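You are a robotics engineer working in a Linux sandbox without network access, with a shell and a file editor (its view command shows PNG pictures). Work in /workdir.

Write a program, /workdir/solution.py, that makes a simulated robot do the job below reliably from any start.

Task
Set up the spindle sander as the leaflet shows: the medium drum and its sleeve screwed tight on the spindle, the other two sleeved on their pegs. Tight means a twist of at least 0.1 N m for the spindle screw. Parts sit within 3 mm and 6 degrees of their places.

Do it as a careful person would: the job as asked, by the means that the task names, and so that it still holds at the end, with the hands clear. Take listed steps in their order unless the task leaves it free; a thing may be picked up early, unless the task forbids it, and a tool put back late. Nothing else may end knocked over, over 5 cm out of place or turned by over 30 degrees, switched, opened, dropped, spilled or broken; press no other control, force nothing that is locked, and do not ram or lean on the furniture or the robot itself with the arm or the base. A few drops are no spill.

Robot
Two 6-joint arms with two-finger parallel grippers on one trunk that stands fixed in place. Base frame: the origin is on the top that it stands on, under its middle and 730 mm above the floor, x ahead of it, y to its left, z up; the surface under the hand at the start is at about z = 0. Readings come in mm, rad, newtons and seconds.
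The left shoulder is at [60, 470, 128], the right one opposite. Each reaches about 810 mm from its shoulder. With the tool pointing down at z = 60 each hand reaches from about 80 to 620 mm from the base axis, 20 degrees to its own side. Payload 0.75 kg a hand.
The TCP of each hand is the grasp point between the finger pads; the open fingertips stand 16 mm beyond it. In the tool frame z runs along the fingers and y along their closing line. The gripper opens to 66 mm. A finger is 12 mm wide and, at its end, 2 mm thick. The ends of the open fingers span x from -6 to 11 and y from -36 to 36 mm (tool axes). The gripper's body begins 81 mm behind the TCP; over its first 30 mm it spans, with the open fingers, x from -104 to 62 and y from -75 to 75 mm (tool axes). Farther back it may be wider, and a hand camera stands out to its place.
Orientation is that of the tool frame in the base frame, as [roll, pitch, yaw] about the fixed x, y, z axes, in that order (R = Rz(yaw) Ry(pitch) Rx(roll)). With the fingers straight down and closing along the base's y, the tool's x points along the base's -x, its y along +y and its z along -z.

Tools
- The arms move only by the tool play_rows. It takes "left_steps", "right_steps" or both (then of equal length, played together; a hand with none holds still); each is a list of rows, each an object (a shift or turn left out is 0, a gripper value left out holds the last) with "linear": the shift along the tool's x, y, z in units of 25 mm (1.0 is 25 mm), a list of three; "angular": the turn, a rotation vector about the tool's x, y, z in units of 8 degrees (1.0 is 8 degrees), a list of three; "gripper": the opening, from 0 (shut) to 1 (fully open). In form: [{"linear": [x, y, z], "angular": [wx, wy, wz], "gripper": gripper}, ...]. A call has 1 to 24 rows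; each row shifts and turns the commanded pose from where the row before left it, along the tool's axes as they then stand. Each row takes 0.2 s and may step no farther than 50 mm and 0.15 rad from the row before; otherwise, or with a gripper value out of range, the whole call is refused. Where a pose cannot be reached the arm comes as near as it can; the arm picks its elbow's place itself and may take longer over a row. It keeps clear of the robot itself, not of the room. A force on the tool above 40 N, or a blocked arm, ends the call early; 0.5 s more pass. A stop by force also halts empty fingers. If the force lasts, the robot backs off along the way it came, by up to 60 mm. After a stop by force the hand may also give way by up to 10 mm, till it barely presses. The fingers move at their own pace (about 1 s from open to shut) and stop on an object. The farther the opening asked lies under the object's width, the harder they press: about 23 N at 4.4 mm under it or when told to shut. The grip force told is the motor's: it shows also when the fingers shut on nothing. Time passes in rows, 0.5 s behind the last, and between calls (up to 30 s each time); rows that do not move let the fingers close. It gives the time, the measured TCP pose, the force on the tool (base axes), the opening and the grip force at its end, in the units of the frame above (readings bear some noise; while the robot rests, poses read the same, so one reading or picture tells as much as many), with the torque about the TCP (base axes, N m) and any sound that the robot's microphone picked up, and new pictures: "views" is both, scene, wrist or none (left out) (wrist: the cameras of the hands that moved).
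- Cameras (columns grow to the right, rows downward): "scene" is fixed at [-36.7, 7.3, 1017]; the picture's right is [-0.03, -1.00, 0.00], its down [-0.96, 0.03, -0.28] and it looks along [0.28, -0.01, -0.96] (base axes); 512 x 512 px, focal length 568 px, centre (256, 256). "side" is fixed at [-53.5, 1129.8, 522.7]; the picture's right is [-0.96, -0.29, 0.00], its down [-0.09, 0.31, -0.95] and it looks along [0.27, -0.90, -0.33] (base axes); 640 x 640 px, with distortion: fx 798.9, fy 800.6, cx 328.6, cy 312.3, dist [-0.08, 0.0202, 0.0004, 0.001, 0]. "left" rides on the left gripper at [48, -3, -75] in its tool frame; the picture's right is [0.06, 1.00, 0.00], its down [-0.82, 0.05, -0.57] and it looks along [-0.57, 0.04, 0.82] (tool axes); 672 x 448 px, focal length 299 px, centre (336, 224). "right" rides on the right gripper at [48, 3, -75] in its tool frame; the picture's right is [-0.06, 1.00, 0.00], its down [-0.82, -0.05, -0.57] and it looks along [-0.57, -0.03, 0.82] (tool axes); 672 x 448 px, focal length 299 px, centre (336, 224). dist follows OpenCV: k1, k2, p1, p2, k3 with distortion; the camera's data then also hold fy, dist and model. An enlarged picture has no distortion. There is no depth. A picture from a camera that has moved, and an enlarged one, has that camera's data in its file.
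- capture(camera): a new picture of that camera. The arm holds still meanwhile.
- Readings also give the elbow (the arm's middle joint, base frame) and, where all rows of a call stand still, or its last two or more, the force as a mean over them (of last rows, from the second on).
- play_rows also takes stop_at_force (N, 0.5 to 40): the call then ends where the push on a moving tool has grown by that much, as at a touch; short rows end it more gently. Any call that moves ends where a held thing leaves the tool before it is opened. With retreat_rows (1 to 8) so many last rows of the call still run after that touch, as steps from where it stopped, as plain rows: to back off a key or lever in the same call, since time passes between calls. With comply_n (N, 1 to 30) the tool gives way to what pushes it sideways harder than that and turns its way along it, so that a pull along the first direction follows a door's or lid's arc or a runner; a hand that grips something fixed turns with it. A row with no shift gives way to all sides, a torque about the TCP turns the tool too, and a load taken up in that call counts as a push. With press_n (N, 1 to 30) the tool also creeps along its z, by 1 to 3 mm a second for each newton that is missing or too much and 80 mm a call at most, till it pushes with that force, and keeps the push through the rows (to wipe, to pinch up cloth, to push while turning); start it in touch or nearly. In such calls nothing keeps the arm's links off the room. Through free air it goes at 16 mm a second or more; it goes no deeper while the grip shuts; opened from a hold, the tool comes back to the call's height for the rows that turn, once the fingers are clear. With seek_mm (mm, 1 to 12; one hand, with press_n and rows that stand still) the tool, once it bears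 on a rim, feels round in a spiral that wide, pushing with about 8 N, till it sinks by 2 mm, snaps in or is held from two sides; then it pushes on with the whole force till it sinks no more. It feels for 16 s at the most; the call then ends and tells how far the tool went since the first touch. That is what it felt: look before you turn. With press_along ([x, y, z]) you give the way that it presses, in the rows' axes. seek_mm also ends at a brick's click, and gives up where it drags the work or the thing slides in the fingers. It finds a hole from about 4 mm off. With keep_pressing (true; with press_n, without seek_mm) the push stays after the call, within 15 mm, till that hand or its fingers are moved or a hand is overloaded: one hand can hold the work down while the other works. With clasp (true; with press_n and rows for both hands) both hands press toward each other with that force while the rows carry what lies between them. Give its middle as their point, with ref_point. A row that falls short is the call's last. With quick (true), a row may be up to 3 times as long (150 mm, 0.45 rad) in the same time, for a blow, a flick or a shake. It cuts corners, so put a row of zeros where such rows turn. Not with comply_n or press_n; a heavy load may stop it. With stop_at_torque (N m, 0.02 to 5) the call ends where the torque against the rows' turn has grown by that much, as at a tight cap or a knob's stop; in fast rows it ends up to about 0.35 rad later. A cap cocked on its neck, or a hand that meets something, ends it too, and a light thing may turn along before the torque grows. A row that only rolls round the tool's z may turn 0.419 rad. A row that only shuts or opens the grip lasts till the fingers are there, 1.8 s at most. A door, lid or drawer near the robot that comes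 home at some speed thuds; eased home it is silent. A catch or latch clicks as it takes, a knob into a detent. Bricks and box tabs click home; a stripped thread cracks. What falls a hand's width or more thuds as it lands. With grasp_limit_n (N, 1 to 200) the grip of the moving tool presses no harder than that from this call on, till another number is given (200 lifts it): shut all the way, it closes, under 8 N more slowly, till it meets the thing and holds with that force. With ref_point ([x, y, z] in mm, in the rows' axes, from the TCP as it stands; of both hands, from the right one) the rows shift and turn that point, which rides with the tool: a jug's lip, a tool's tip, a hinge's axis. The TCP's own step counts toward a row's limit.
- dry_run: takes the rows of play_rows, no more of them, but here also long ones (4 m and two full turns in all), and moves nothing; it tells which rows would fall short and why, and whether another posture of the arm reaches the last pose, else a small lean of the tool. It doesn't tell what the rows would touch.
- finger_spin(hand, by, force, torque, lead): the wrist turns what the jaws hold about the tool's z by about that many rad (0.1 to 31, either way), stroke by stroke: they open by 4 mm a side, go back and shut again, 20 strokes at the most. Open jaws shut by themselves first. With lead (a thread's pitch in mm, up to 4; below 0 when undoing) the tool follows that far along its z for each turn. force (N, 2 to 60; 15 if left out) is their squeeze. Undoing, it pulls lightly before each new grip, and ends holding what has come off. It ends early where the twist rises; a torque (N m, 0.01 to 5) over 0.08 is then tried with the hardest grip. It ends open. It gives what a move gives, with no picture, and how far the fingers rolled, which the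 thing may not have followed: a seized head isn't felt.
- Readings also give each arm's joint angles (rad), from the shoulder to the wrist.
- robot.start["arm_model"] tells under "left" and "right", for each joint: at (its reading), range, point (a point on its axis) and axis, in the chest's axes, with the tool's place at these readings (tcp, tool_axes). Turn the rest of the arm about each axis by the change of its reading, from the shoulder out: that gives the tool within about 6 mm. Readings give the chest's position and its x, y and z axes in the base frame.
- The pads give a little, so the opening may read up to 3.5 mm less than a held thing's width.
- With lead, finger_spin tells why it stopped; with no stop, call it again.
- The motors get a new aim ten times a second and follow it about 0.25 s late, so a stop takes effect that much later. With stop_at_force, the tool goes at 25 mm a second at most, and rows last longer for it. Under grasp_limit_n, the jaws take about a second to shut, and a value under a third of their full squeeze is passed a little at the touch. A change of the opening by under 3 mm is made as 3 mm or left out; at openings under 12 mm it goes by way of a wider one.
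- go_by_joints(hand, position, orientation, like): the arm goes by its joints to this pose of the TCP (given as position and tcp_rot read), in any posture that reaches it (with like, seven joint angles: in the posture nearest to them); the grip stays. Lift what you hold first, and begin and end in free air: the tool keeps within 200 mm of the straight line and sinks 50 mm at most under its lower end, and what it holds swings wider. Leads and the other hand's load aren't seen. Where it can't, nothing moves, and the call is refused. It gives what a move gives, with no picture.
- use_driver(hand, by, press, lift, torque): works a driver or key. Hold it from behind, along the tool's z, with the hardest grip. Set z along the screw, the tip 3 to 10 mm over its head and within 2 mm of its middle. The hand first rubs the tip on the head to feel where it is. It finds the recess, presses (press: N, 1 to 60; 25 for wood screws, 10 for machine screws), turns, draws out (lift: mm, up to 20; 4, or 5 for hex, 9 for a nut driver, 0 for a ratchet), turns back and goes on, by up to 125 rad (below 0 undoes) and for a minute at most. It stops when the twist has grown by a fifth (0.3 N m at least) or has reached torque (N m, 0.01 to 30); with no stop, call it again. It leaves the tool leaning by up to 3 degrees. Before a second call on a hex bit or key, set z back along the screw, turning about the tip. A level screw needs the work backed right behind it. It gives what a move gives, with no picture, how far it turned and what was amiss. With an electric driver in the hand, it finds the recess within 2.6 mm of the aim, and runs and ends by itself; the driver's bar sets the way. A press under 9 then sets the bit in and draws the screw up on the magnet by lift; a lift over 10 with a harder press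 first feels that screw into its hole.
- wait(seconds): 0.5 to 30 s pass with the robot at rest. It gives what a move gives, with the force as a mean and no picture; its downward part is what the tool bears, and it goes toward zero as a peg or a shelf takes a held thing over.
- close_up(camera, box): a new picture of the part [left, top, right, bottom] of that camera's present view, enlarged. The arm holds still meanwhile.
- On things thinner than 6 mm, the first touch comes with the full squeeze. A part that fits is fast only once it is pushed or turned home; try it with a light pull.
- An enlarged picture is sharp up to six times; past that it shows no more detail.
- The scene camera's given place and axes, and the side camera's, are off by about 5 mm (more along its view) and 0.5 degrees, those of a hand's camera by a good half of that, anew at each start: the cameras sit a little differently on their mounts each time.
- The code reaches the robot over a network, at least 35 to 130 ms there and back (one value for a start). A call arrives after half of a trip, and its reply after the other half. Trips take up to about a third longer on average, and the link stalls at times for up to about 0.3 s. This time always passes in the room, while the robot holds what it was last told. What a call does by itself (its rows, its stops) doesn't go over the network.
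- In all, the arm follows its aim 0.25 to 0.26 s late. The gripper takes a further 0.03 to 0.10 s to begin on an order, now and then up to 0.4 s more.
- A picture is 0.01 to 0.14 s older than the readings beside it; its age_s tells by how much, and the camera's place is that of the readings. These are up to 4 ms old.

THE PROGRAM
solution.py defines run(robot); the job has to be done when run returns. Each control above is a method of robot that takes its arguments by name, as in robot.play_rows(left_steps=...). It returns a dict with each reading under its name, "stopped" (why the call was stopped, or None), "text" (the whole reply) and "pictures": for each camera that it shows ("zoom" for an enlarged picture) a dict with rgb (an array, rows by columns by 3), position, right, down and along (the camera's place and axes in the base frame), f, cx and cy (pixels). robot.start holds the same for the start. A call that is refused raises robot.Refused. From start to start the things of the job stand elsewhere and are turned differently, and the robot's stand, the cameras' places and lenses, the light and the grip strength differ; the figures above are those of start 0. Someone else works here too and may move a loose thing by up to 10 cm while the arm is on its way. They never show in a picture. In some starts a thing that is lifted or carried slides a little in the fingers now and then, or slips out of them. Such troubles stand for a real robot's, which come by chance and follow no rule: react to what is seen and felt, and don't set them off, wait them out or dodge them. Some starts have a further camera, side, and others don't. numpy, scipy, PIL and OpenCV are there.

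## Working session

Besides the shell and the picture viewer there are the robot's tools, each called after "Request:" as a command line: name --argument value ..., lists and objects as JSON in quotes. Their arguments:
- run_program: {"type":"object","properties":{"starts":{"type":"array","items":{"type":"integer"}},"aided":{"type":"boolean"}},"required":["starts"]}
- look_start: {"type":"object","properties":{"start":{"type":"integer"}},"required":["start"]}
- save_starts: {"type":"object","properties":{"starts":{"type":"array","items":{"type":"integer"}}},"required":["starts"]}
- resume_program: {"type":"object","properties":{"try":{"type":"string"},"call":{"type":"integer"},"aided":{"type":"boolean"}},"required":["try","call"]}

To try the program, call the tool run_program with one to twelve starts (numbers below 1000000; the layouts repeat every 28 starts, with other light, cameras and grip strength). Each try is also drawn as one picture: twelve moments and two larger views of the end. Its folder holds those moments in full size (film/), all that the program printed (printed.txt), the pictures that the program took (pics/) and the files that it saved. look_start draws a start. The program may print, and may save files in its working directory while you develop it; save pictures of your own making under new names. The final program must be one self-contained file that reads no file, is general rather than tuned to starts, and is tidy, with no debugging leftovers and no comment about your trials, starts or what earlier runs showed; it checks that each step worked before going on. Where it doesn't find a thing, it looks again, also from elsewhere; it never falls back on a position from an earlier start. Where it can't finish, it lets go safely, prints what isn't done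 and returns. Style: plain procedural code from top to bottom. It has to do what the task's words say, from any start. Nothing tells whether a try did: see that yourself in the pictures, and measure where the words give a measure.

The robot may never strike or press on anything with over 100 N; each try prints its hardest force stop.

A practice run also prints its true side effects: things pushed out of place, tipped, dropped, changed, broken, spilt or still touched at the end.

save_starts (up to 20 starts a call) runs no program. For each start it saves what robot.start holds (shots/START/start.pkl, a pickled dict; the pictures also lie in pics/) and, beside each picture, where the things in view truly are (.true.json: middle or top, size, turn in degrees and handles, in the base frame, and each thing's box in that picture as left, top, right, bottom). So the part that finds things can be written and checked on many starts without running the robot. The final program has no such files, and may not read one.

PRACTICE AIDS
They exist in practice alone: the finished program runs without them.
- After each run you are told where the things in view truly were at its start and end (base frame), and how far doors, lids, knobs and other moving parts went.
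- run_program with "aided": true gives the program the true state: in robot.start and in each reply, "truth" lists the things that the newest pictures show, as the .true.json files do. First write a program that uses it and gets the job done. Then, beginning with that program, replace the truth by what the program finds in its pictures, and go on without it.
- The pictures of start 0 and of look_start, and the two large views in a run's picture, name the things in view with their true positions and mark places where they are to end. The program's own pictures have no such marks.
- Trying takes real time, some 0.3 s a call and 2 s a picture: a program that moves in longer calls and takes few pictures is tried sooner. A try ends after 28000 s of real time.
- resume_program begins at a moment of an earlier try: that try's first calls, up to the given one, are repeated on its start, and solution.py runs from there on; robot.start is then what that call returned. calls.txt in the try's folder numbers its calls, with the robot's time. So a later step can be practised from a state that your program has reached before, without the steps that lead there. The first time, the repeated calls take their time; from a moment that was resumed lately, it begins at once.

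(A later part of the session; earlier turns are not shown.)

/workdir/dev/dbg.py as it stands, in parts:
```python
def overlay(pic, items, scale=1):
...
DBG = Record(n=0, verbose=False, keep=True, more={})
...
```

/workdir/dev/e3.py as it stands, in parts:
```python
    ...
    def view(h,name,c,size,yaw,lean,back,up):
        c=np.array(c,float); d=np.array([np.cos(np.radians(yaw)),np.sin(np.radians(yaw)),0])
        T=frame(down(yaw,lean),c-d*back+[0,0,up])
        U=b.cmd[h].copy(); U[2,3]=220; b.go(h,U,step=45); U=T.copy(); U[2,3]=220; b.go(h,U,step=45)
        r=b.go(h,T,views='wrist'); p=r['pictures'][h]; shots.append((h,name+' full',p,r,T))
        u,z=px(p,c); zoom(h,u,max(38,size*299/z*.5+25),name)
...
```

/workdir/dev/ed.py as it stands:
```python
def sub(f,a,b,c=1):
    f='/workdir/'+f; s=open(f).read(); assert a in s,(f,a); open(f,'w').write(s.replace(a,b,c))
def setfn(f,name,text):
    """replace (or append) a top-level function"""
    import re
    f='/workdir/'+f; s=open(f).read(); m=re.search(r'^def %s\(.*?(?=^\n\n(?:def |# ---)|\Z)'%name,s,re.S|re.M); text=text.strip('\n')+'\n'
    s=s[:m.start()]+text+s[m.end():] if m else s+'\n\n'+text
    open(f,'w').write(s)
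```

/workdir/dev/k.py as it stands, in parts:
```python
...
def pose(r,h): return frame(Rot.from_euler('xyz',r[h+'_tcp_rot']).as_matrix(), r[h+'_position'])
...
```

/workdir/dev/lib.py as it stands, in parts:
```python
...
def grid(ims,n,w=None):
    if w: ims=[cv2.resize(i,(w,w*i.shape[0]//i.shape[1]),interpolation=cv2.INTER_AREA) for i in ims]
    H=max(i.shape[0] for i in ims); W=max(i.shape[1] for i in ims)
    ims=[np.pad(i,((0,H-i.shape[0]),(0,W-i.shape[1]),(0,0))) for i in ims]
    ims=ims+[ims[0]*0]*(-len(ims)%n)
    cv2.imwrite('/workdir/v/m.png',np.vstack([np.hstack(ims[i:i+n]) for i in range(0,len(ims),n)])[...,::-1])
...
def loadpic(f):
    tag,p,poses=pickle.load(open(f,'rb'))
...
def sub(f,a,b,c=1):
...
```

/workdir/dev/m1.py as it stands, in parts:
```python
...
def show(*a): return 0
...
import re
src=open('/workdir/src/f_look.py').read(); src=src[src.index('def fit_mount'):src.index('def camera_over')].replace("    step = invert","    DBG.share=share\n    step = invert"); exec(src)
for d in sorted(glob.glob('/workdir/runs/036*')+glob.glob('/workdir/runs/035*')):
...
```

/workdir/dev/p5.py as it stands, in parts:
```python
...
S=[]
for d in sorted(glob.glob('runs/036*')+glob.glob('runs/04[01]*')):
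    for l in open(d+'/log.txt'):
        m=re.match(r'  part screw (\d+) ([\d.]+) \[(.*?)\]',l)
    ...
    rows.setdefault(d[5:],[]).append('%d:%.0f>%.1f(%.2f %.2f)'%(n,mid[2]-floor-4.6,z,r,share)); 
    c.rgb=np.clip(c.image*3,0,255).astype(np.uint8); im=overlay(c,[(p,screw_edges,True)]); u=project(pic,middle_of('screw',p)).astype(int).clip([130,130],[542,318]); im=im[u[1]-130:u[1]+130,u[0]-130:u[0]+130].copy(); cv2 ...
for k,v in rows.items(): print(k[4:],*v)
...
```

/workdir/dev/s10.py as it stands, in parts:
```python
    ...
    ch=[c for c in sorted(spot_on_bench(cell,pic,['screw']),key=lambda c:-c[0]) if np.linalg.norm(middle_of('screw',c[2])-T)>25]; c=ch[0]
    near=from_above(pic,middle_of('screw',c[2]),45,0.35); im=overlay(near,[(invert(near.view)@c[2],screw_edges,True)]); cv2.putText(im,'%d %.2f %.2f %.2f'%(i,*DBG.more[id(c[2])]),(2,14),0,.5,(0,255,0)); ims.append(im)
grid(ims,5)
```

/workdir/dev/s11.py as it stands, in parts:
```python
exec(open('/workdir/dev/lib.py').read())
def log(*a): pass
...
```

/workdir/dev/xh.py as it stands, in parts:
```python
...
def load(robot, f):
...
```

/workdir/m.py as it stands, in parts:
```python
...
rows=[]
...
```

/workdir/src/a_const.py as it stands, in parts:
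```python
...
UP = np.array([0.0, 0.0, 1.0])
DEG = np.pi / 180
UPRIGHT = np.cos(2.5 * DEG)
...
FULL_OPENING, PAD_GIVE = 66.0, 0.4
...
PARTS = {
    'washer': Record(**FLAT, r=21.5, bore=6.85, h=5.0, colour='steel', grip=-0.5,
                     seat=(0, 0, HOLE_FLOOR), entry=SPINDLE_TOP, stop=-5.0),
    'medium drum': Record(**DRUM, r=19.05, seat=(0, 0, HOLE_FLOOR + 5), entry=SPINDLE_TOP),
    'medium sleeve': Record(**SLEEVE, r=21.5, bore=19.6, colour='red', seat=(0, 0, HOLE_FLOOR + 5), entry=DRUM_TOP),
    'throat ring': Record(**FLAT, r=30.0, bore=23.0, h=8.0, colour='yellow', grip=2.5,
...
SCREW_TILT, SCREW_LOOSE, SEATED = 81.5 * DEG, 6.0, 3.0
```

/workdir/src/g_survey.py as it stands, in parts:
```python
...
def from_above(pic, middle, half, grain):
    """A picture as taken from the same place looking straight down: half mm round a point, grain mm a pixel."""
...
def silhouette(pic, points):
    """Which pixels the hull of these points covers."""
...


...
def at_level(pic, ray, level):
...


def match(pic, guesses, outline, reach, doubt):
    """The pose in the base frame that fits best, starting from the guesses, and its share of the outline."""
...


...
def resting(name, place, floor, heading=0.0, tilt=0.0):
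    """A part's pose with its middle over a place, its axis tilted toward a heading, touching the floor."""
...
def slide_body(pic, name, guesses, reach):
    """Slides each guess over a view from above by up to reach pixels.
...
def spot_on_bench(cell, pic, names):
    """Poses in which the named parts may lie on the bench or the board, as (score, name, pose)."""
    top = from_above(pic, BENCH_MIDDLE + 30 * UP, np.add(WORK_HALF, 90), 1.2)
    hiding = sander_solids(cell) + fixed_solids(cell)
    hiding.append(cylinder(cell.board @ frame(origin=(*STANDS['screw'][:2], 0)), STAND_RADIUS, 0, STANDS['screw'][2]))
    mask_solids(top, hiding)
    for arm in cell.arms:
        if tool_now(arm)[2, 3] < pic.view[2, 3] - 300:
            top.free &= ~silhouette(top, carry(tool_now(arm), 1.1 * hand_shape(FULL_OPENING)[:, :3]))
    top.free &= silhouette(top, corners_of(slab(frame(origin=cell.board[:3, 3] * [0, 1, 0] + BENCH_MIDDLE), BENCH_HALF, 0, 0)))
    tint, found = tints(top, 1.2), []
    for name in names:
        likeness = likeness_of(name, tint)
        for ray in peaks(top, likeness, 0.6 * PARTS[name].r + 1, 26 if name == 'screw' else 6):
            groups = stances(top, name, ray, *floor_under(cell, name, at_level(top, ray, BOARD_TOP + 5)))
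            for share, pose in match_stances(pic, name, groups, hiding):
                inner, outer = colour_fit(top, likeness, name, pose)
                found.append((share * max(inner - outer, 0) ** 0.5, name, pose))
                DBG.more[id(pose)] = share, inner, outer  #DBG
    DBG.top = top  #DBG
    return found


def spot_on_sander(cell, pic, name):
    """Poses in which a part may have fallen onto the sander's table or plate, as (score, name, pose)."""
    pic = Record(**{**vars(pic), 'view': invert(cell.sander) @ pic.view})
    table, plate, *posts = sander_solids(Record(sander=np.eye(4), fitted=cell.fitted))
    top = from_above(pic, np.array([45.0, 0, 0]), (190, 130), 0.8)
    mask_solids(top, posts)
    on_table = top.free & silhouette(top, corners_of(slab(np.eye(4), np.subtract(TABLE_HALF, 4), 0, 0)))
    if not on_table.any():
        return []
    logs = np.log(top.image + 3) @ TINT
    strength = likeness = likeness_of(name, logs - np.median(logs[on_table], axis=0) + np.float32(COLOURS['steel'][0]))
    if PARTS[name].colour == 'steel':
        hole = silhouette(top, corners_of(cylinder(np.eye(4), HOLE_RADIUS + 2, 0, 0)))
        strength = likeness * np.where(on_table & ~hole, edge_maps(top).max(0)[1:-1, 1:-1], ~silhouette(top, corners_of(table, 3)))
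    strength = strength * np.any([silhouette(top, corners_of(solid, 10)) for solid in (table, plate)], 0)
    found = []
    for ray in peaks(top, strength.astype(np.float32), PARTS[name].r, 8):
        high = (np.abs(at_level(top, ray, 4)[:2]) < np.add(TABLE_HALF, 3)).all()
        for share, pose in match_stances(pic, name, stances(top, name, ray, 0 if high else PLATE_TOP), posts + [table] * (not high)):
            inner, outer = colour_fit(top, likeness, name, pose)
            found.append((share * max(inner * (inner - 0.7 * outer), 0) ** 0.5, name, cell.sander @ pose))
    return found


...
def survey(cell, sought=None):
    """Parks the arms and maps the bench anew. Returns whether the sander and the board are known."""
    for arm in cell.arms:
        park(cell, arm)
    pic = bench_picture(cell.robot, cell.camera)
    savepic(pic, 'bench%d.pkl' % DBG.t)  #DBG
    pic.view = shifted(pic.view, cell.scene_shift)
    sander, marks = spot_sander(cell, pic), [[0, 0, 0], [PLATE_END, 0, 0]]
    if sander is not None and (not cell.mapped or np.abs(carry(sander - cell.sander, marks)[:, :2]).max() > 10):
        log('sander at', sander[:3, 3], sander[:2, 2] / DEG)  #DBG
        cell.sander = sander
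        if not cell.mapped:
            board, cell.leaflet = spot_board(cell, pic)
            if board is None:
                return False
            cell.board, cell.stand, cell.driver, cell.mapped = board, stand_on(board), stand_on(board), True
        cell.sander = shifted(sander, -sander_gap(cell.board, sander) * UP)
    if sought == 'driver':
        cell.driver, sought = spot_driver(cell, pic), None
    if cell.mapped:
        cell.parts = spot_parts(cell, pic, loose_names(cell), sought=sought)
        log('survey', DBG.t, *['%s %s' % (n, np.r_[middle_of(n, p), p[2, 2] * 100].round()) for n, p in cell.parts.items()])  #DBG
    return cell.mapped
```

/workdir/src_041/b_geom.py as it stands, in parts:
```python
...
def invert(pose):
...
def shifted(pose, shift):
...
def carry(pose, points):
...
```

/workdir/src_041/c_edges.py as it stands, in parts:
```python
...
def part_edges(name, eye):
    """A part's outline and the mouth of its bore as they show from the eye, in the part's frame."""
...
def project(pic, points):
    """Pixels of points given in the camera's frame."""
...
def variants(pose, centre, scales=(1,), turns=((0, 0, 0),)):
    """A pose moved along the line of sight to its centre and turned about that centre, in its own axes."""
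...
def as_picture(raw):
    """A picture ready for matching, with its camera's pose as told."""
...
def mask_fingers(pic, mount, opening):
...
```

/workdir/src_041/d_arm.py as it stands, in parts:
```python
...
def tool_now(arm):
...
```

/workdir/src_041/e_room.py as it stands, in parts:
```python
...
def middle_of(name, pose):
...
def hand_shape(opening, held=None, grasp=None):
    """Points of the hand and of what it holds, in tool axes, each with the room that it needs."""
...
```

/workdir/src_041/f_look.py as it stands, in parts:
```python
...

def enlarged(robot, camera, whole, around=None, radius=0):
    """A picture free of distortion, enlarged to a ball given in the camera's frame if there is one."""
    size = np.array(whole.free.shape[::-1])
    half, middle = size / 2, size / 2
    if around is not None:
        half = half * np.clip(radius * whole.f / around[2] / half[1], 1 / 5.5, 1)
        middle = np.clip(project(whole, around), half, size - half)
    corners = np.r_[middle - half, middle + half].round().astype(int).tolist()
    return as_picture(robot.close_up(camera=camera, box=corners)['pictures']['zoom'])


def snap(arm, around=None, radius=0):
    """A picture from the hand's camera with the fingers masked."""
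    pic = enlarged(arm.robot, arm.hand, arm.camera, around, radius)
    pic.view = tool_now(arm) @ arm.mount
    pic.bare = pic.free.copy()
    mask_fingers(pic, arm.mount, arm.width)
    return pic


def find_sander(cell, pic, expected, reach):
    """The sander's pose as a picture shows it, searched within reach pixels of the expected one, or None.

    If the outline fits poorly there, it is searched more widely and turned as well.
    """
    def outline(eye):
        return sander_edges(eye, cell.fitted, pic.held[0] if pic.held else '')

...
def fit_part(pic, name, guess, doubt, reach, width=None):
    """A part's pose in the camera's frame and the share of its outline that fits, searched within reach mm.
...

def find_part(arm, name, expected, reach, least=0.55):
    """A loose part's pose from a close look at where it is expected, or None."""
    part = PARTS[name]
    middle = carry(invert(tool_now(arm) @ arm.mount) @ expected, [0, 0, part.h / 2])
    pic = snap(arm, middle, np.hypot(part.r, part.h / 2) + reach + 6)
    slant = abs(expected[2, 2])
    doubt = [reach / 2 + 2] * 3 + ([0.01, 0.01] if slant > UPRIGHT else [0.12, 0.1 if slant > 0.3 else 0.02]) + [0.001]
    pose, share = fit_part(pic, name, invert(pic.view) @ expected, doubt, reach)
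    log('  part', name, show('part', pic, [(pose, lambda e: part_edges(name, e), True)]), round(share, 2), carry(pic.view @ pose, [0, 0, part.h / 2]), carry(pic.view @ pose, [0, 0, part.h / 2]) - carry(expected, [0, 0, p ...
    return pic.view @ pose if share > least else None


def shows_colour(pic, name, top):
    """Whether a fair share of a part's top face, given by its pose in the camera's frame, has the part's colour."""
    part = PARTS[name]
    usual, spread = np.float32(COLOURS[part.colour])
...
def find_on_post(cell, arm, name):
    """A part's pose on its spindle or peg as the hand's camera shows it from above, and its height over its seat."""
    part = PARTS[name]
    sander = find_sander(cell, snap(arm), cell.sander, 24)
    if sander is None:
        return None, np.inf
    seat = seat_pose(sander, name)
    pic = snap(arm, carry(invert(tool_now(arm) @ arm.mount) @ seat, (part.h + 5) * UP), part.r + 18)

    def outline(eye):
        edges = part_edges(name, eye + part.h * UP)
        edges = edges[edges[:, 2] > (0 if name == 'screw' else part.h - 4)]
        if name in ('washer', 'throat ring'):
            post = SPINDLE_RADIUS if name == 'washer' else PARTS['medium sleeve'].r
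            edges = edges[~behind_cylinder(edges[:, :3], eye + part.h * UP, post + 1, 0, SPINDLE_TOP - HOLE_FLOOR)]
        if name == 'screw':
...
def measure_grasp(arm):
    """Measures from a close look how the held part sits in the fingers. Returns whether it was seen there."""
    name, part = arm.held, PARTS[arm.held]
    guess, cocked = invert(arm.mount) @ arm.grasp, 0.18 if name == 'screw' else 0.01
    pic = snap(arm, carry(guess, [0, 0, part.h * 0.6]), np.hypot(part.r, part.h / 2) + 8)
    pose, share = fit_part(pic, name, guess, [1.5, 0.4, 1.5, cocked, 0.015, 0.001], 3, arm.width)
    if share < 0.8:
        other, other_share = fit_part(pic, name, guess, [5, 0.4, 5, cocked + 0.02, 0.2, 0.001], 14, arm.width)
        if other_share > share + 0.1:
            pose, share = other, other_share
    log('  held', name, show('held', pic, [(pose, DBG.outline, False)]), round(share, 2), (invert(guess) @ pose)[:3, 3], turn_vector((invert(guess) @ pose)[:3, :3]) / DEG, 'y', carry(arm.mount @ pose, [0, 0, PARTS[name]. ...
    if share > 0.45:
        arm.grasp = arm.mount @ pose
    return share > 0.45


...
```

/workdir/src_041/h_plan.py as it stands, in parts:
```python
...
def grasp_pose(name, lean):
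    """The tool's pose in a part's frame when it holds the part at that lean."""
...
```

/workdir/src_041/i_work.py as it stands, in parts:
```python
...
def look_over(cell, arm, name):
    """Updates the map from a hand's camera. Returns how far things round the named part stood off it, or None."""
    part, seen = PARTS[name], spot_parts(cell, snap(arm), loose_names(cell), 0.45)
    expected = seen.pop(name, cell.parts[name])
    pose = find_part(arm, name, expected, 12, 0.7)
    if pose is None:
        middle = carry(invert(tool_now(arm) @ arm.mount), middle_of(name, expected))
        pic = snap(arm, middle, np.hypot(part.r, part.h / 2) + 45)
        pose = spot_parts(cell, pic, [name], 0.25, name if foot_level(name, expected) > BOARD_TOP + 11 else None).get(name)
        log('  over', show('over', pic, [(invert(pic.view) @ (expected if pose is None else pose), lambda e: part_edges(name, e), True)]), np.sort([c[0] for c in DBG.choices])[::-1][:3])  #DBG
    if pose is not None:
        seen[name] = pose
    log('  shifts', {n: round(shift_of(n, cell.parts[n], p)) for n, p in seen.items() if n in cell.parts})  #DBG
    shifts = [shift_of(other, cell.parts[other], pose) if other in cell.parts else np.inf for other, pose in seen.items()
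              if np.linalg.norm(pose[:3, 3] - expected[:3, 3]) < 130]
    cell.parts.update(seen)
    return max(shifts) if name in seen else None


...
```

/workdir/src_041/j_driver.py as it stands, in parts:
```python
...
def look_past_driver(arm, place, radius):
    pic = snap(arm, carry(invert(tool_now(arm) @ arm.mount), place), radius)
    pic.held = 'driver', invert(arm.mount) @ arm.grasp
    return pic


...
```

View /workdir/v/m.png

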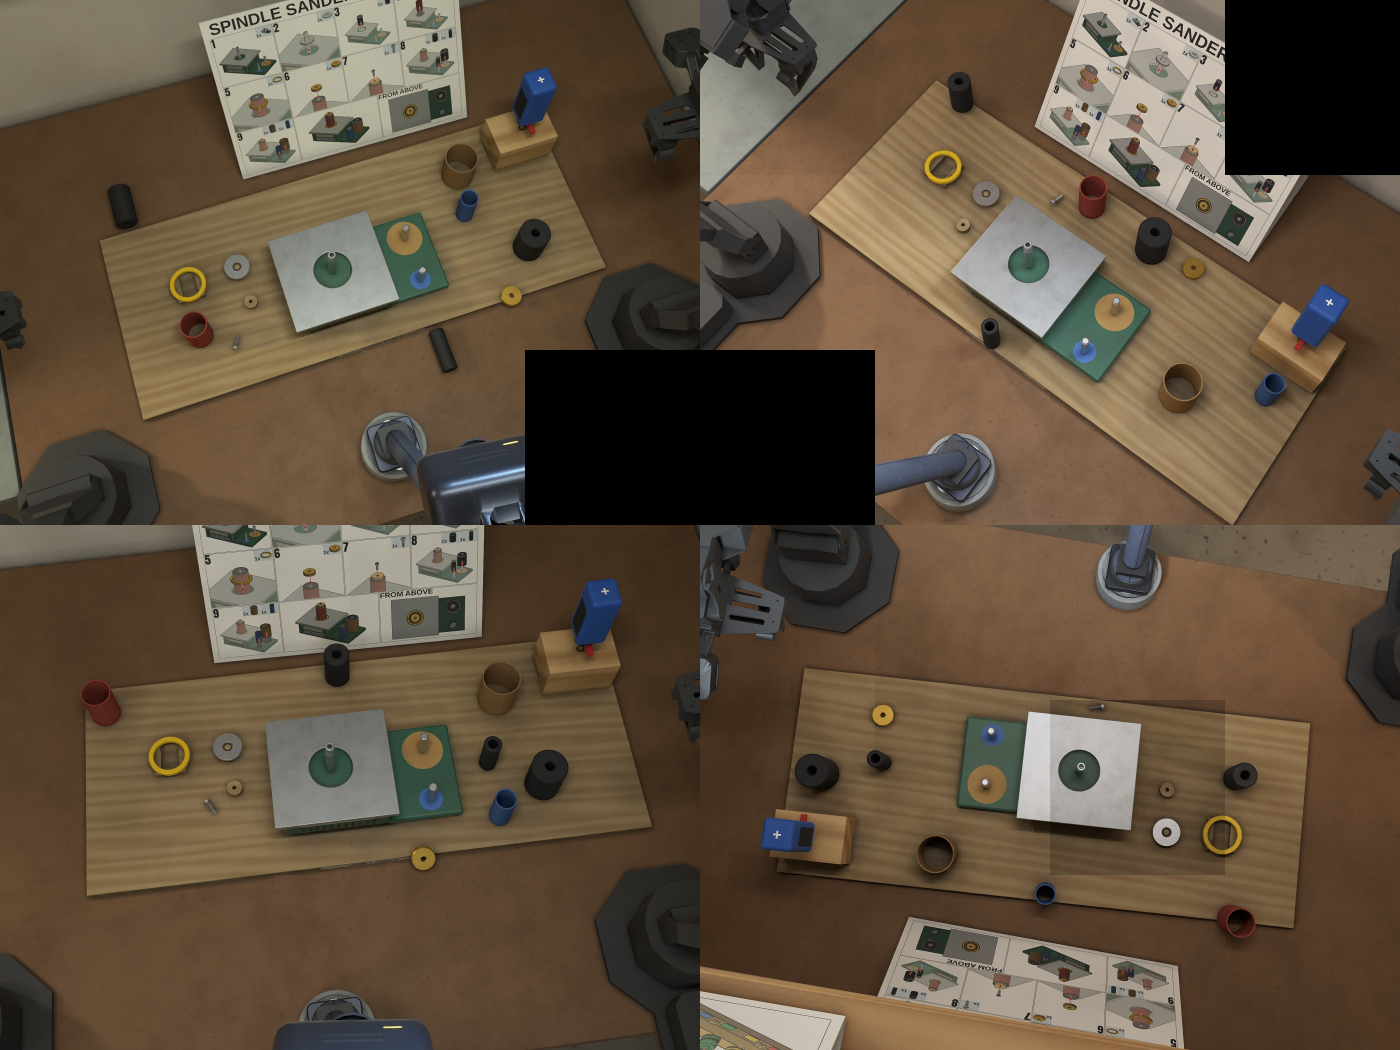

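```bash
cd /workdir && cat > /tmp/e2.py <<'EOF'
exec(open('/workdir/dev/ed.py').read())
sub('src/g_survey.py',"""    for arm in cell.arms:
        if tool_now(arm)[2, 3] < pic.view[2, 3] - 300:
            top.free &= ~silhouette(top, carry(tool_now(arm), 1.1 * hand_shape(FULL_OPENING)[:, :3]))
""","")
sub('src/g_survey.py',"""    pic.view = shifted(pic.view, cell.scene_shift)
""","""    pic.view = shifted(pic.view, cell.scene_shift)
    for arm in cell.arms:
        pic.free &= ~silhouette(pic, carry(tool_now(arm), 1.15 * hand_shape(FULL_OPENING)[:, :3]))
""")
sub('src/g_survey.py',"""            found.append((share * max(inner * (inner - 0.7 * outer), 0) ** 0.5, name, cell.sander @ pose))
""","""            found.append((share * max(inner * (inner - 0.7 * outer), 0) ** 0.5, name, cell.sander @ pose))
            DBG.more[id(found[-1][2])] = share, inner, outer  #DBG
""")
EOF
python3 /tmp/e2.py; cat > dev/s12.py <<'EOF'
exec(open('/workdir/dev/lib.py').read())
import re,os
def log(*a): pass
name=sys.argv[1]; rows=[]
for d in sorted(glob.glob('runs/036*')+glob.glob('runs/04[01]*')):
    last='ready'; seen=0
    for l in open(d+'/log.txt'):
        m=re.match(r'dump (.*) call',l)
        if m: last=m[1].replace(' ','_')
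        m=re.match(r'survey ([\d.]+)',l)
        if m and (last=='clamp_disc' or not seen) and seen<4:
            f='%s/bench%d.pkl'%(d,float(m[1])); seen+=1
            if not os.path.exists(f): continue
            cell=pickle.load(open('%s/%s.pkl'%(d,last),'rb'))[1]; pic,_=loadpic(f); pic.view=shifted(pic.view,cell.scene_shift)
            ch=sorted(spot_on_sander(cell,pic,name),key=lambda c:-c[0])
            if not ch: continue
            c=ch[0]; near=from_above(pic,middle_of(name,c[2]),32,0.35); im=overlay(near,[(invert(near.view)@c[2],lambda e:part_edges(name,e),True)])
            cv2.putText(im,'%s %d %.2f'%(d.split('start')[1],float(m[1]),c[0]),(2,14),0,.45,(0,255,0)); cv2.putText(im,'%.2f %.2f %.2f'%DBG.more[id(c[2])],(2,175),0,.45,(0,255,0)); rows.append((c[0],im))
rows.sort(key=lambda r:-r[0]); grid([r[1] for r in rows[:28]],7); print(np.round([r[0] for r in rows],2))
EOF
python3 dev/s12.py screw
```

```text
[0.23 0.19 0.19 0.19 0.19 0.18 0.17 0.17 0.17 0.16 0.16 0.15 0.14 0.14 0.14 0.14 0.14 0.13 0.13 0.12 0.12 0.12 0.11 0.11 0.1  0.1  0.1  0.1  0.1  0.09 0.09 0.09 0.09
 0.09 0.09 0.08 0.08 0.08 0.08 0.08]
```

View /workdir/v/m.png

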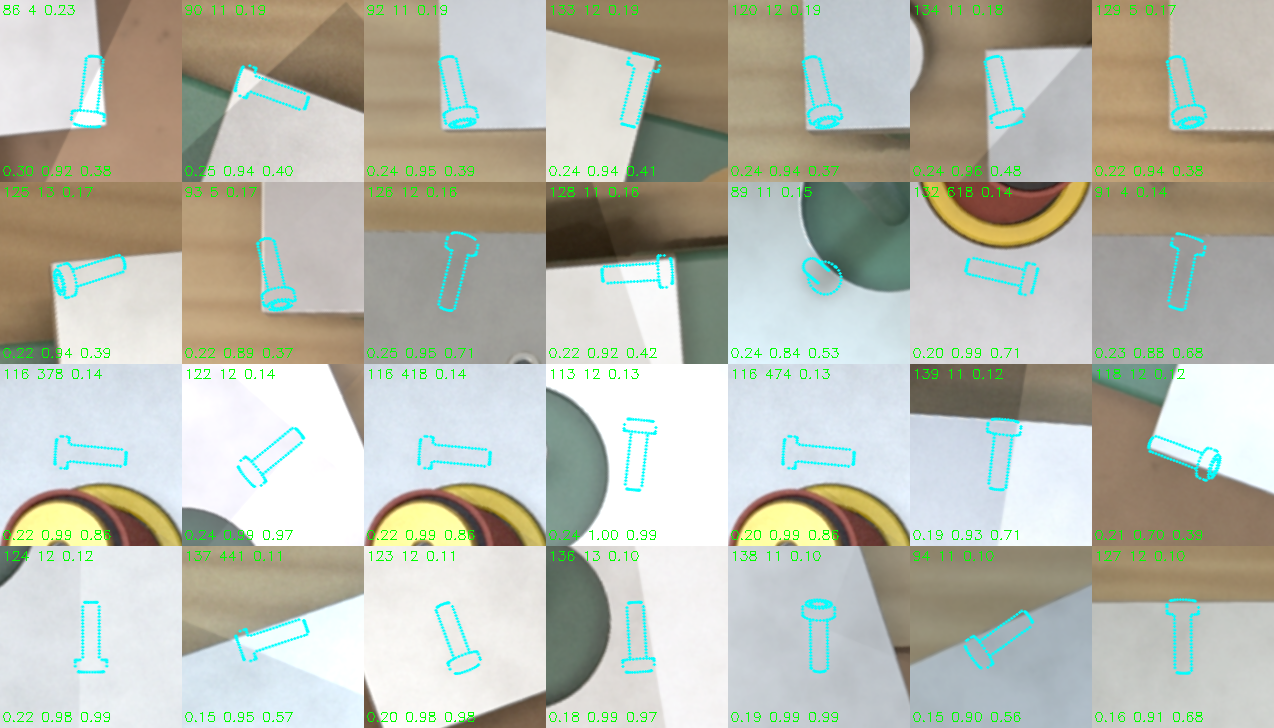

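```bash
cd /workdir && cat > dev/p6.py <<'EOF'
exec(open('/workdir/dev/lib.py').read())
import re,time
def log(*a): pass
S=[]
for d in sorted(glob.glob('runs/036*')+glob.glob('runs/04[01]*')):
    for l in open(d+'/log.txt'):
        m=re.match(r'  part screw (\d+) ([\d.]+) \[(.*?)\]',l)
        if m and float(m[2])>0.45 and float(m[3].split()[2])<40: S.append((d,int(m[1]),float(m[2]),np.array(m[3].split(),float)))
rows={}; out=[]
for d,n,sh,mid in S:
    pic,(pose,)=loadpic('%s/d%03d.pkl'%(d,n)); pose=pic.view@pose
    floor=12 if np.median([s[3][2] for s in S if s[0]==d and np.linalg.norm(s[3][:2]-mid[:2])<25])>8 else 0
    ray=middle_of('screw',pose)-pic.view[:3,3]; h=np.arctan2(pose[1,2],pose[0,2])
    exp=resting('screw',at_level(pic,ray,floor+4.6)+[3,-2,0],floor,h+0.1,SCREW_TILT)
    near=from_above(pic,middle_of('screw',exp),30,0.5)
    g,r=slide_body(near,'screw',[resting('screw',middle_of('screw',exp),floor,h+0.1+a*DEG,SCREW_TILT) for a in range(-15,16,5)],20)
    # region score against depth
    rs=[]
    for dz in range(-12,13,3):
        place=at_level(pic,middle_of('screw',g)-pic.view[:3,3],floor+4.6+dz); hh=np.arctan2(g[1,2],g[0,2])
        nr=from_above(pic,place,22,0.25); rs.append(slide_body(nr,'screw',[resting('screw',place,floor+dz,hh+a*DEG,SCREW_TILT) for a in (-2.5,0,2.5)],5)[1])
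    p,share=fit_part(pic,'screw',invert(pic.view)@g,[3,3,3,.05,.02,.001],2)
    z=middle_of('screw',pic.view@p)[2]-floor-4.6
    rows.setdefault(d[5:],[]).append('%.0f>%.0f|%d(%.0f)'%(mid[2]-floor-4.6,z,np.argmax(rs)*3-12,share*100)); 
for k,v in rows.items(): print(k[4:],*v)
EOF
time python3 dev/p6.py
```

```text
start86 -6>1|-12(70) 1>1|-12(80) 1>1|-12(74) 1>1|-9(80)
start87 2>2|-12(72) 1>1|-12(83) 1>1|-12(75) -3>-2|-12(80) -2>-2|-12(75) -1>-1|-9(76)
start89 -3>-1|12(29) -3>-4|9(39) -2>2|-9(24)
start90 1>1|-12(80) 2>2|-9(82) 2>2|-6(77) 1>1|-12(85) 1>1|-9(85) 2>2|-6(84) 4>4|-12(73) 3>0|-9(74) 0>-0|-9(73) 2>2|-12(90) 2>2|-9(88) 3>3|-6(89) 1>1|-12(80) 1>1|-12(83) 1>1|-12(81) 1>1|-12(76) 1>1|-12(75) 1>1|-12(75) 1>-3|-12(47) 0>0|-12(72) 1>-2|-12(66) 2>2|-12(67) 0>1|-12(70) 1>1|-12(76) 3>3|-9(87) 4>4|-6(89) 4>4|-3(84)
start91 -1>-2|-12(73) -2>-1|-12(72) -2>-2|-12(67) -4>-4|-12(73) -3>-3|-12(73) -3>-2|0(78)
start93 -2>-2|-12(85) -2>-1|-12(84) -1>-1|-12(83) -1>-2|-12(88) -2>-2|-12(79) -1>-1|-12(86) -1>-1|-12(85) -1>-1|-12(80) -1>-1|-9(68) -5>1|-12(53) -1>-0|-9(64) -0>-1|-9(60) -1>-4|-12(53) -1>2|-12(72) -0>-1|-12(73) -3>-2|-12(81) -2>-2|-12(76) -1>-1|-9(81)
start113 -3>-2|3(78) -3>-3|3(80) -2>-2|3(75) -2>-2|0(84)
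start116 -2>0|-12(87) 1>1|-12(93) 1>1|-9(82) 2>2|-9(82)
start118 1>1|-12(87) 1>1|-12(81) 1>1|-6(86)
start120 -3>-3|-12(89) -1>-1|-9(80) -1>-1|-6(81)
start122 -2>-2|3(76) -0>-0|-12(88) -0>-1|3(80)
start123 1>2|-12(73) -0>-0|-12(80) 1>1|-9(80)
start124 -1>-0|3(76) -1>-1|-12(71) -0>-0|3(73)
start125 -4>1|-12(58) 0>0|-12(82) -0>-0|-12(75) -1>-1|-12(89) -1>-1|-12(87) 0>0|-9(82) 1>1|-12(76) -0>-0|-12(71) 3>1|-9(75) -0>0|-12(87) -0>-1|-12(85) -0>-1|-9(80)
start126 -1>-1|-12(83) -1>-1|-12(84) -1>-1|-9(74)
start127 -0>-0|-12(82) -1>-1|-12(82) -0>-0|-9(83) -2>-2|0(87) 0>0|-12(77) 0>0|3(79)
start128 -1>0|-12(80) -0>-0|-12(87) -0>-0|-12(82) -3>-3|0(87) -2>-2|0(67) -1>-1|0(82)
start129 -2>-2|3(75) -1>-1|3(77) -1>-1|0(72)
start130 3>3|-12(74) 2>2|-12(75) 3>2|-6(75) 1>2|0(75) 2>2|3(72) 3>3|3(82)
start131 2>2|-12(81) 2>2|-9(86) 4>3|-6(81)
start132 -9>-3|-12(56) -7>-3|-9(49) -0>-0|-9(69) -3>-3|-12(80) -2>-2|-12(76) -1>-1|3(78) -9>-8|-9(59) -5>-0|-6(79) -7>-1|-6(79) -11>-2|-12(76) -0>-0|-6(81) -0>-1|-3(76) -3>-3|-12(75) -2>-2|-12(74) -1>-1|3(85)
start133 -9>6|-9(81) -5>7|-9(84) -5>-1|-6(76) 6>1|-3(76) 6>1|-3(60) 3>3|6(82) 4>4|-9(81) 4>4|-6(79)
start134 -2>-2|-12(80) -1>-1|-12(85) -1>-1|-12(79)
start135 5>4|3(80) 5>4|-6(79) 5>6|-6(69)
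start136 -2>-2|-12(71) -13>-3|-12(73) -11>-2|-12(68) -2>-2|-12(77) -8>-3|-12(62) -15>-2|-12(63) -3>-3|-12(74) -2>-5|-12(47) -1>-6|-12(47) -3>-2|-12(83) -2>-2|-12(77) -1>-1|-9(88)
start137 10>1|-12(57) -1>-1|-12(80) -1>-1|-9(76) -0>-0|-12(77) -1>-1|-12(81) -0>-0|-9(75) -1>-1|-12(78) 0>0|-12(80) -0>-1|-9(75) -4>-4|-9(76) -2>-2|-9(62) -2>-2|-6(66)
start139 -0>-1|-12(89) -0>-0|-12(85) -0>-0|-9(81)
real	1m30.933s
user	1m29.294s
sys	0m1.767s
```

```bash
cd /workdir && grep "part screw" runs/036_start89/log.txt | head -5; grep "part screw" runs/041_start133/log.txt; python3 m.py 4 330 $(for n in $(grep "part screw" runs/036_start89/log.txt | awk '{print $3}' | head -3); do ls runs/036_start89/d$(printf %03d $n)_*.jpg; done) $(for n in $(grep "part screw" runs/041_start133/log.txt | awk '{print $3}' | head -5); do ls runs/041_start133/d$(printf %03d $n)_*.jpg; done)
```

```text
  part screw 67 0.74 [234.99 140.3   13.66] [-3.29 -0.2  -3.  ] [-0.61  0.78  0.16]
  part screw 68 0.71 [234.24 140.49  13.64] [-4.05 -0.02 -3.02] [-0.61  0.78  0.16]
  part screw 69 0.69 [234.4  140.7   14.43] [0.17 0.21 0.79] [-0.61  0.77  0.16]
  part screw 65 0.6 [455.67 -85.28   7.22] [-2.32  2.89 -9.46] [-0.93 -0.34  0.15]
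  part screw 67 0.48 [456.4  -84.75  11.7 ] [-1.6   3.42 -4.99] [-0.93 -0.34  0.15]
  part screw 68 0.76 [455.25 -85.96  11.72] [-0.59 -1.08 -5.14] [-0.96 -0.25  0.15]
  part screw 69 0.66 [456.57 -84.77  22.71] [0.73 0.1  5.85] [-0.96 -0.26  0.14]
  part screw 70 0.67 [456.51 -84.27  22.53] [-0.06  0.5  -0.18] [-0.96 -0.26  0.13]
  part screw 72 0.83 [351.19  -4.24  19.44] [-1.23  0.06  2.8 ] [ 0.85 -0.49  0.17]
  part screw 73 0.81 [352.2   -4.75  20.91] [-0.22 -0.46  4.27] [ 0.85 -0.49  0.17]
  part screw 74 0.79 [351.95  -4.55  20.8 ] [-0.25  0.2  -0.11] [ 0.85 -0.49  0.18]
```

View /workdir/v/m.png

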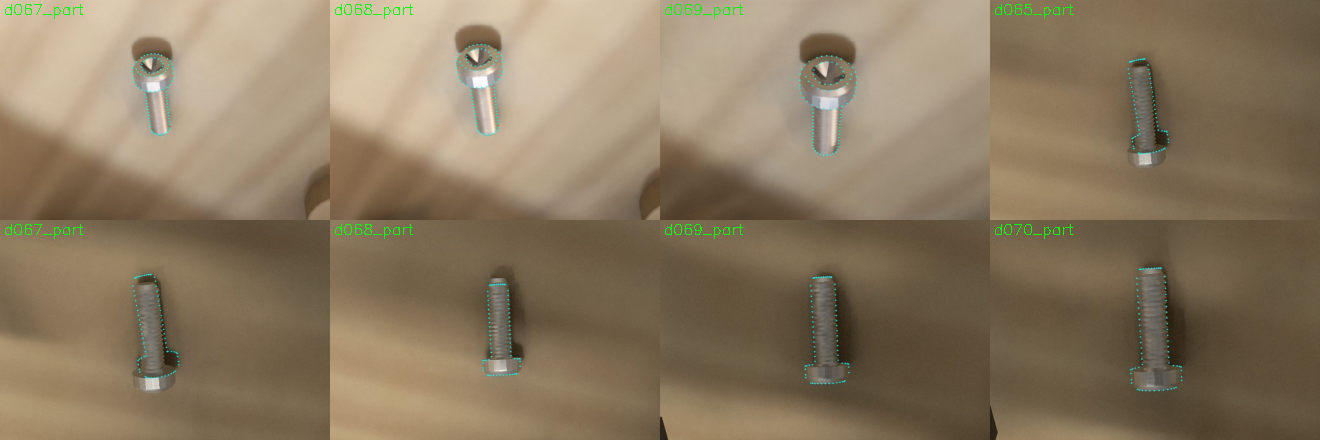

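```bash
cd /workdir && cat > /tmp/e3.py <<'EOF'
exec(open('/workdir/dev/ed.py').read())
setfn('src/f_look.py','find_part','''
def find_part(arm, name, expected, reach, least=0.55):
    """A loose part's pose from a close look at where it is expected, or None."""
    part, middle, slant = PARTS[name], middle_of(name, expected), abs(expected[2, 2])
    pic = snap(arm, middle, np.hypot(part.r, part.h / 2) + reach + 6)
    tilts = [0.01, 0.01] if slant > UPRIGHT else [0.12, 0.1 if slant > 0.3 else 0.02]
    tries = [fit_part(pic, name, invert(pic.view) @ expected, [*[reach / 2 + 2] * 3, *tilts, 0.001], reach)]
    if name == 'screw' and slant < 0.3:
        guesses = variants(expected, part.h / 2 * UP, turns=[(a * DEG, 0, 0) for a in range(-15, 16, 5)])
        start = slide_body(from_above(pic, middle, reach + 22, 0.5), name, guesses, 2 * reach)[0]
        tries.append(fit_part(pic, name, invert(pic.view) @ start, [3, 3, 3, 0.05, 0.02, 0.001], 2))
    pose, share = max(tries, key=lambda fit: fit[1] - 0.015 * abs(middle_of(name, pic.view @ fit[0])[2] - middle[2]))
    log('  part', name, show('part', pic, [(pose, lambda e: part_edges(name, e), True)]), round(share, 2), carry(pic.view @ pose, [0, 0, part.h / 2]), carry(pic.view @ pose, [0, 0, part.h / 2]) - carry(expected, [0, 0, part.h / 2]), (pic.view @ pose)[:3, 2], np.round([t[1] for t in tries], 2))  #DBG
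    return pic.view @ pose if share > least else None
''')
setfn('src/f_look.py','snap','''
def snap(arm, around=None, radius=0):
    """A picture from the hand's camera with the fingers masked, enlarged to a ball if one is given."""
    view = tool_now(arm) @ arm.mount
    size = np.array(arm.camera.free.shape[::-1])
    half = middle = size / 2
    if radius:
        around = carry(invert(view), around)
        half = half * np.clip(radius * arm.camera.f / around[2] / half[1], 1 / 5.5, 1)
        middle = np.clip(project(arm.camera, around), half, size - half)
    corners = np.r_[middle - half, middle + half].round().astype(int).tolist()
    pic = as_picture(arm.robot.close_up(camera=arm.hand, box=corners)['pictures']['zoom'])
    pic.view, pic.bare = view, pic.free.copy()
    mask_fingers(pic, arm.mount, arm.width)
    return pic
''')
s=open('/workdir/src/f_look.py').read(); a=s.index('def enlarged'); b=s.index('def snap'); open('/workdir/src/f_look.py','w').write(s[:a]+s[b:])
sub('src/f_look.py',"snap(arm, carry(invert(tool_now(arm) @ arm.mount) @ seat, (part.h + 5) * UP), part.r + 18)","snap(arm, carry(seat, (part.h + 5) * UP), part.r + 18)")
sub('src/f_look.py',"snap(arm, carry(guess, [0, 0, part.h * 0.6]), np.hypot","snap(arm, carry(tool_now(arm) @ arm.grasp, 0.6 * part.h * UP), np.hypot")
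sub('src/i_work.py',"""        middle = carry(invert(tool_now(arm) @ arm.mount), middle_of(name, expected))
        pic = snap(arm, middle, np.hypot""","""        pic = snap(arm, middle_of(name, expected), np.hypot""")
sub('src/j_driver.py',"snap(arm, carry(invert(tool_now(arm) @ arm.mount), place), radius)","snap(arm, place, radius)")
EOF
python3 /tmp/e3.py; grep -n "snap(" src/*.py | grep -v "snap(arm)" | cut -c1-170; for d in runs/036* runs/04[01]*; do echo -n "${d#*start}: "; grep "  held screw" $d/log.txt | awk '{printf "%s(%s) ",$4,$3}'; echo; done; for p in washer "medium drum" "medium sleeve" "throat ring" "clamp disc" "large drum" "small drum" "large sleeve" "small sleeve"; do echo -n "$p: "; cat runs/036*/log.txt runs/04[01]*/log.txt | grep "  held $p" | sed "s/  held $p//" | awk '{print $2}' | sort -n | head -12 | tr '\n' ' '; echo; done
```

```text
src/f_look.py:5:def snap(arm, around=None, radius=0):
src/f_look.py:165:    pic = snap(arm, middle, np.hypot(part.r, part.h / 2) + reach + 6)
src/f_look.py:194:    pic = snap(arm, carry(seat, (part.h + 5) * UP), part.r + 18)
src/f_look.py:223:    pic = snap(arm, carry(tool_now(arm) @ arm.grasp, 0.6 * part.h * UP), np.hypot(part.r, part.h / 2) + 8)
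src/i_work.py:52:        pic = snap(arm, middle_of(name, expected), np.hypot(part.r, part.h / 2) + 45)
src/j_driver.py:34:    pic = snap(arm, place, radius)
86: 0.81(73) 
87: 0.77(77) 0.82(81) 
89: 0.77(70) 
90: 0.68(102) 0.89(106) 0.77(112) 
91: 0.72(84) 0.78(88) 
92: 
93: 0.31(84) 0.86(88) 
94: 
113: 0.85(68) 
116: 0.77(94) 0.83(95) 
118: 0.84(74) 
120: 0.77(73) 
122: 0.82(68) 
123: 0.82(71) 0.87(73) 
124: 0.83(69) 0.54(73) 
125: 0.8(120) 0.88(124) 0.55(126) 0.57(128) 0.93(130) 0.45(140) 0.58(144) 0.5(147) 0.58(148) 0.59(150) 0.48(153) 0.56(155) 0.52(157) 0.59(164) 0.53(170) 0.58(174) 0.56(178) 0.88(201) 0.77(205) 
126: 0.63(74) 
127: 0.8(70) 0.89(74) 0.71(78) 
128: 0.76(66) 0.82(70) 
129: 0.76(68) 
130: 0.69(90) 0.81(94) 0.58(102) 
131: 0.8(88) 
132: 0.78(83) 0.72(87) 0.67(96) 0.87(100) 
133: 0.6(71) 0.83(75) 0.76(76) 
134: 0.88(66) 
135: 0.7(82) 
136: 0.85(86) 0.8(91) 
137: 
138: 
139: 0.82(68) 
washer: 0.45 0.52 0.56 0.61 0.64 0.68 0.69 0.69 0.7 0.72 0.72 0.73 
medium drum: 0.8 0.88 0.88 0.89 0.9 0.91 0.91 0.91 0.91 0.91 0.91 0.91 
medium sleeve: 0.52 0.53 0.55 0.61 0.61 0.61 0.61 0.62 0.64 0.67 0.68 0.68 
throat ring: 0.9 0.91 0.91 0.93 0.93 0.94 0.94 0.94 0.94 0.94 0.95 0.95 
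clamp disc: 0.68 0.68 0.68 0.69 0.69 0.7 0.7 0.71 0.71 0.71 0.71 0.72 
large drum: 0.85 0.91 0.91 0.92 0.92 0.93 0.93 0.93 0.93 0.93 0.94 0.95 
small drum: 0.86 0.87 0.87 0.87 0.87 0.88 0.88 0.88 0.88 0.89 0.89 0.89 
large sleeve: 0.58 0.65 0.68 0.68 0.68 0.69 0.7 0.71 0.73 0.74 0.74 0.77 
small sleeve: 0.52 0.59 0.69 0.8 0.81 0.81 0.82 0.82 0.82 0.83 0.83 0.84 
```

```bash
cd /workdir && cat > dev/h9.py <<'EOF'
exec(open('/workdir/dev/lib.py').read())
import re,time
def log(*a): pass
ims=[]
for d in sorted(glob.glob('runs/036*')+glob.glob('runs/04[01]*')):
    for l in open(d+'/log.txt'):
        m=re.match(r'  held screw (\d+) ([\d.]+)',l)
        if m and float(m[2])<0.69:
            pic,(pose,)=loadpic('%s/d%03d.pkl'%(d,int(m[1]))); part=PARTS['screw']
            cell=pickle.load(open(d+'/clamp_disc.pkl','rb'))[1]
            arm=min(cell.arms,key=lambda a:abs(carry(a.mount@pose,part.grip*UP)[1]))
            guess=invert(arm.mount)@invert(grasp_pose('screw',-50*DEG)); t0=time.time()
            tries=[fit_part(pic,'screw',s,[3,0.4,3,0.2,0.2,0.001],8,10) for s in variants(guess,part.grip*UP,turns=[(0,a*DEG,0) for a in range(-60,101,20)])]
            p,share=max(tries,key=lambda t:t[1]); g=arm.mount@p; lean=np.arctan2(invert(g)[0,2],-invert(g)[2,2])/DEG
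            im=overlay(pic,[(p,screw_edges,False)]); cv2.putText(im,'%s %s %s>%.2f %.0f'%(d[-3:],m[1],m[2],share,lean),(2,36),0,1.1,(0,255,0),2); ims.append(im)
print(time.time()-t0); grid(ims,5,270)
EOF
python3 dev/h9.py
```

```text
1.6594762802124023
```

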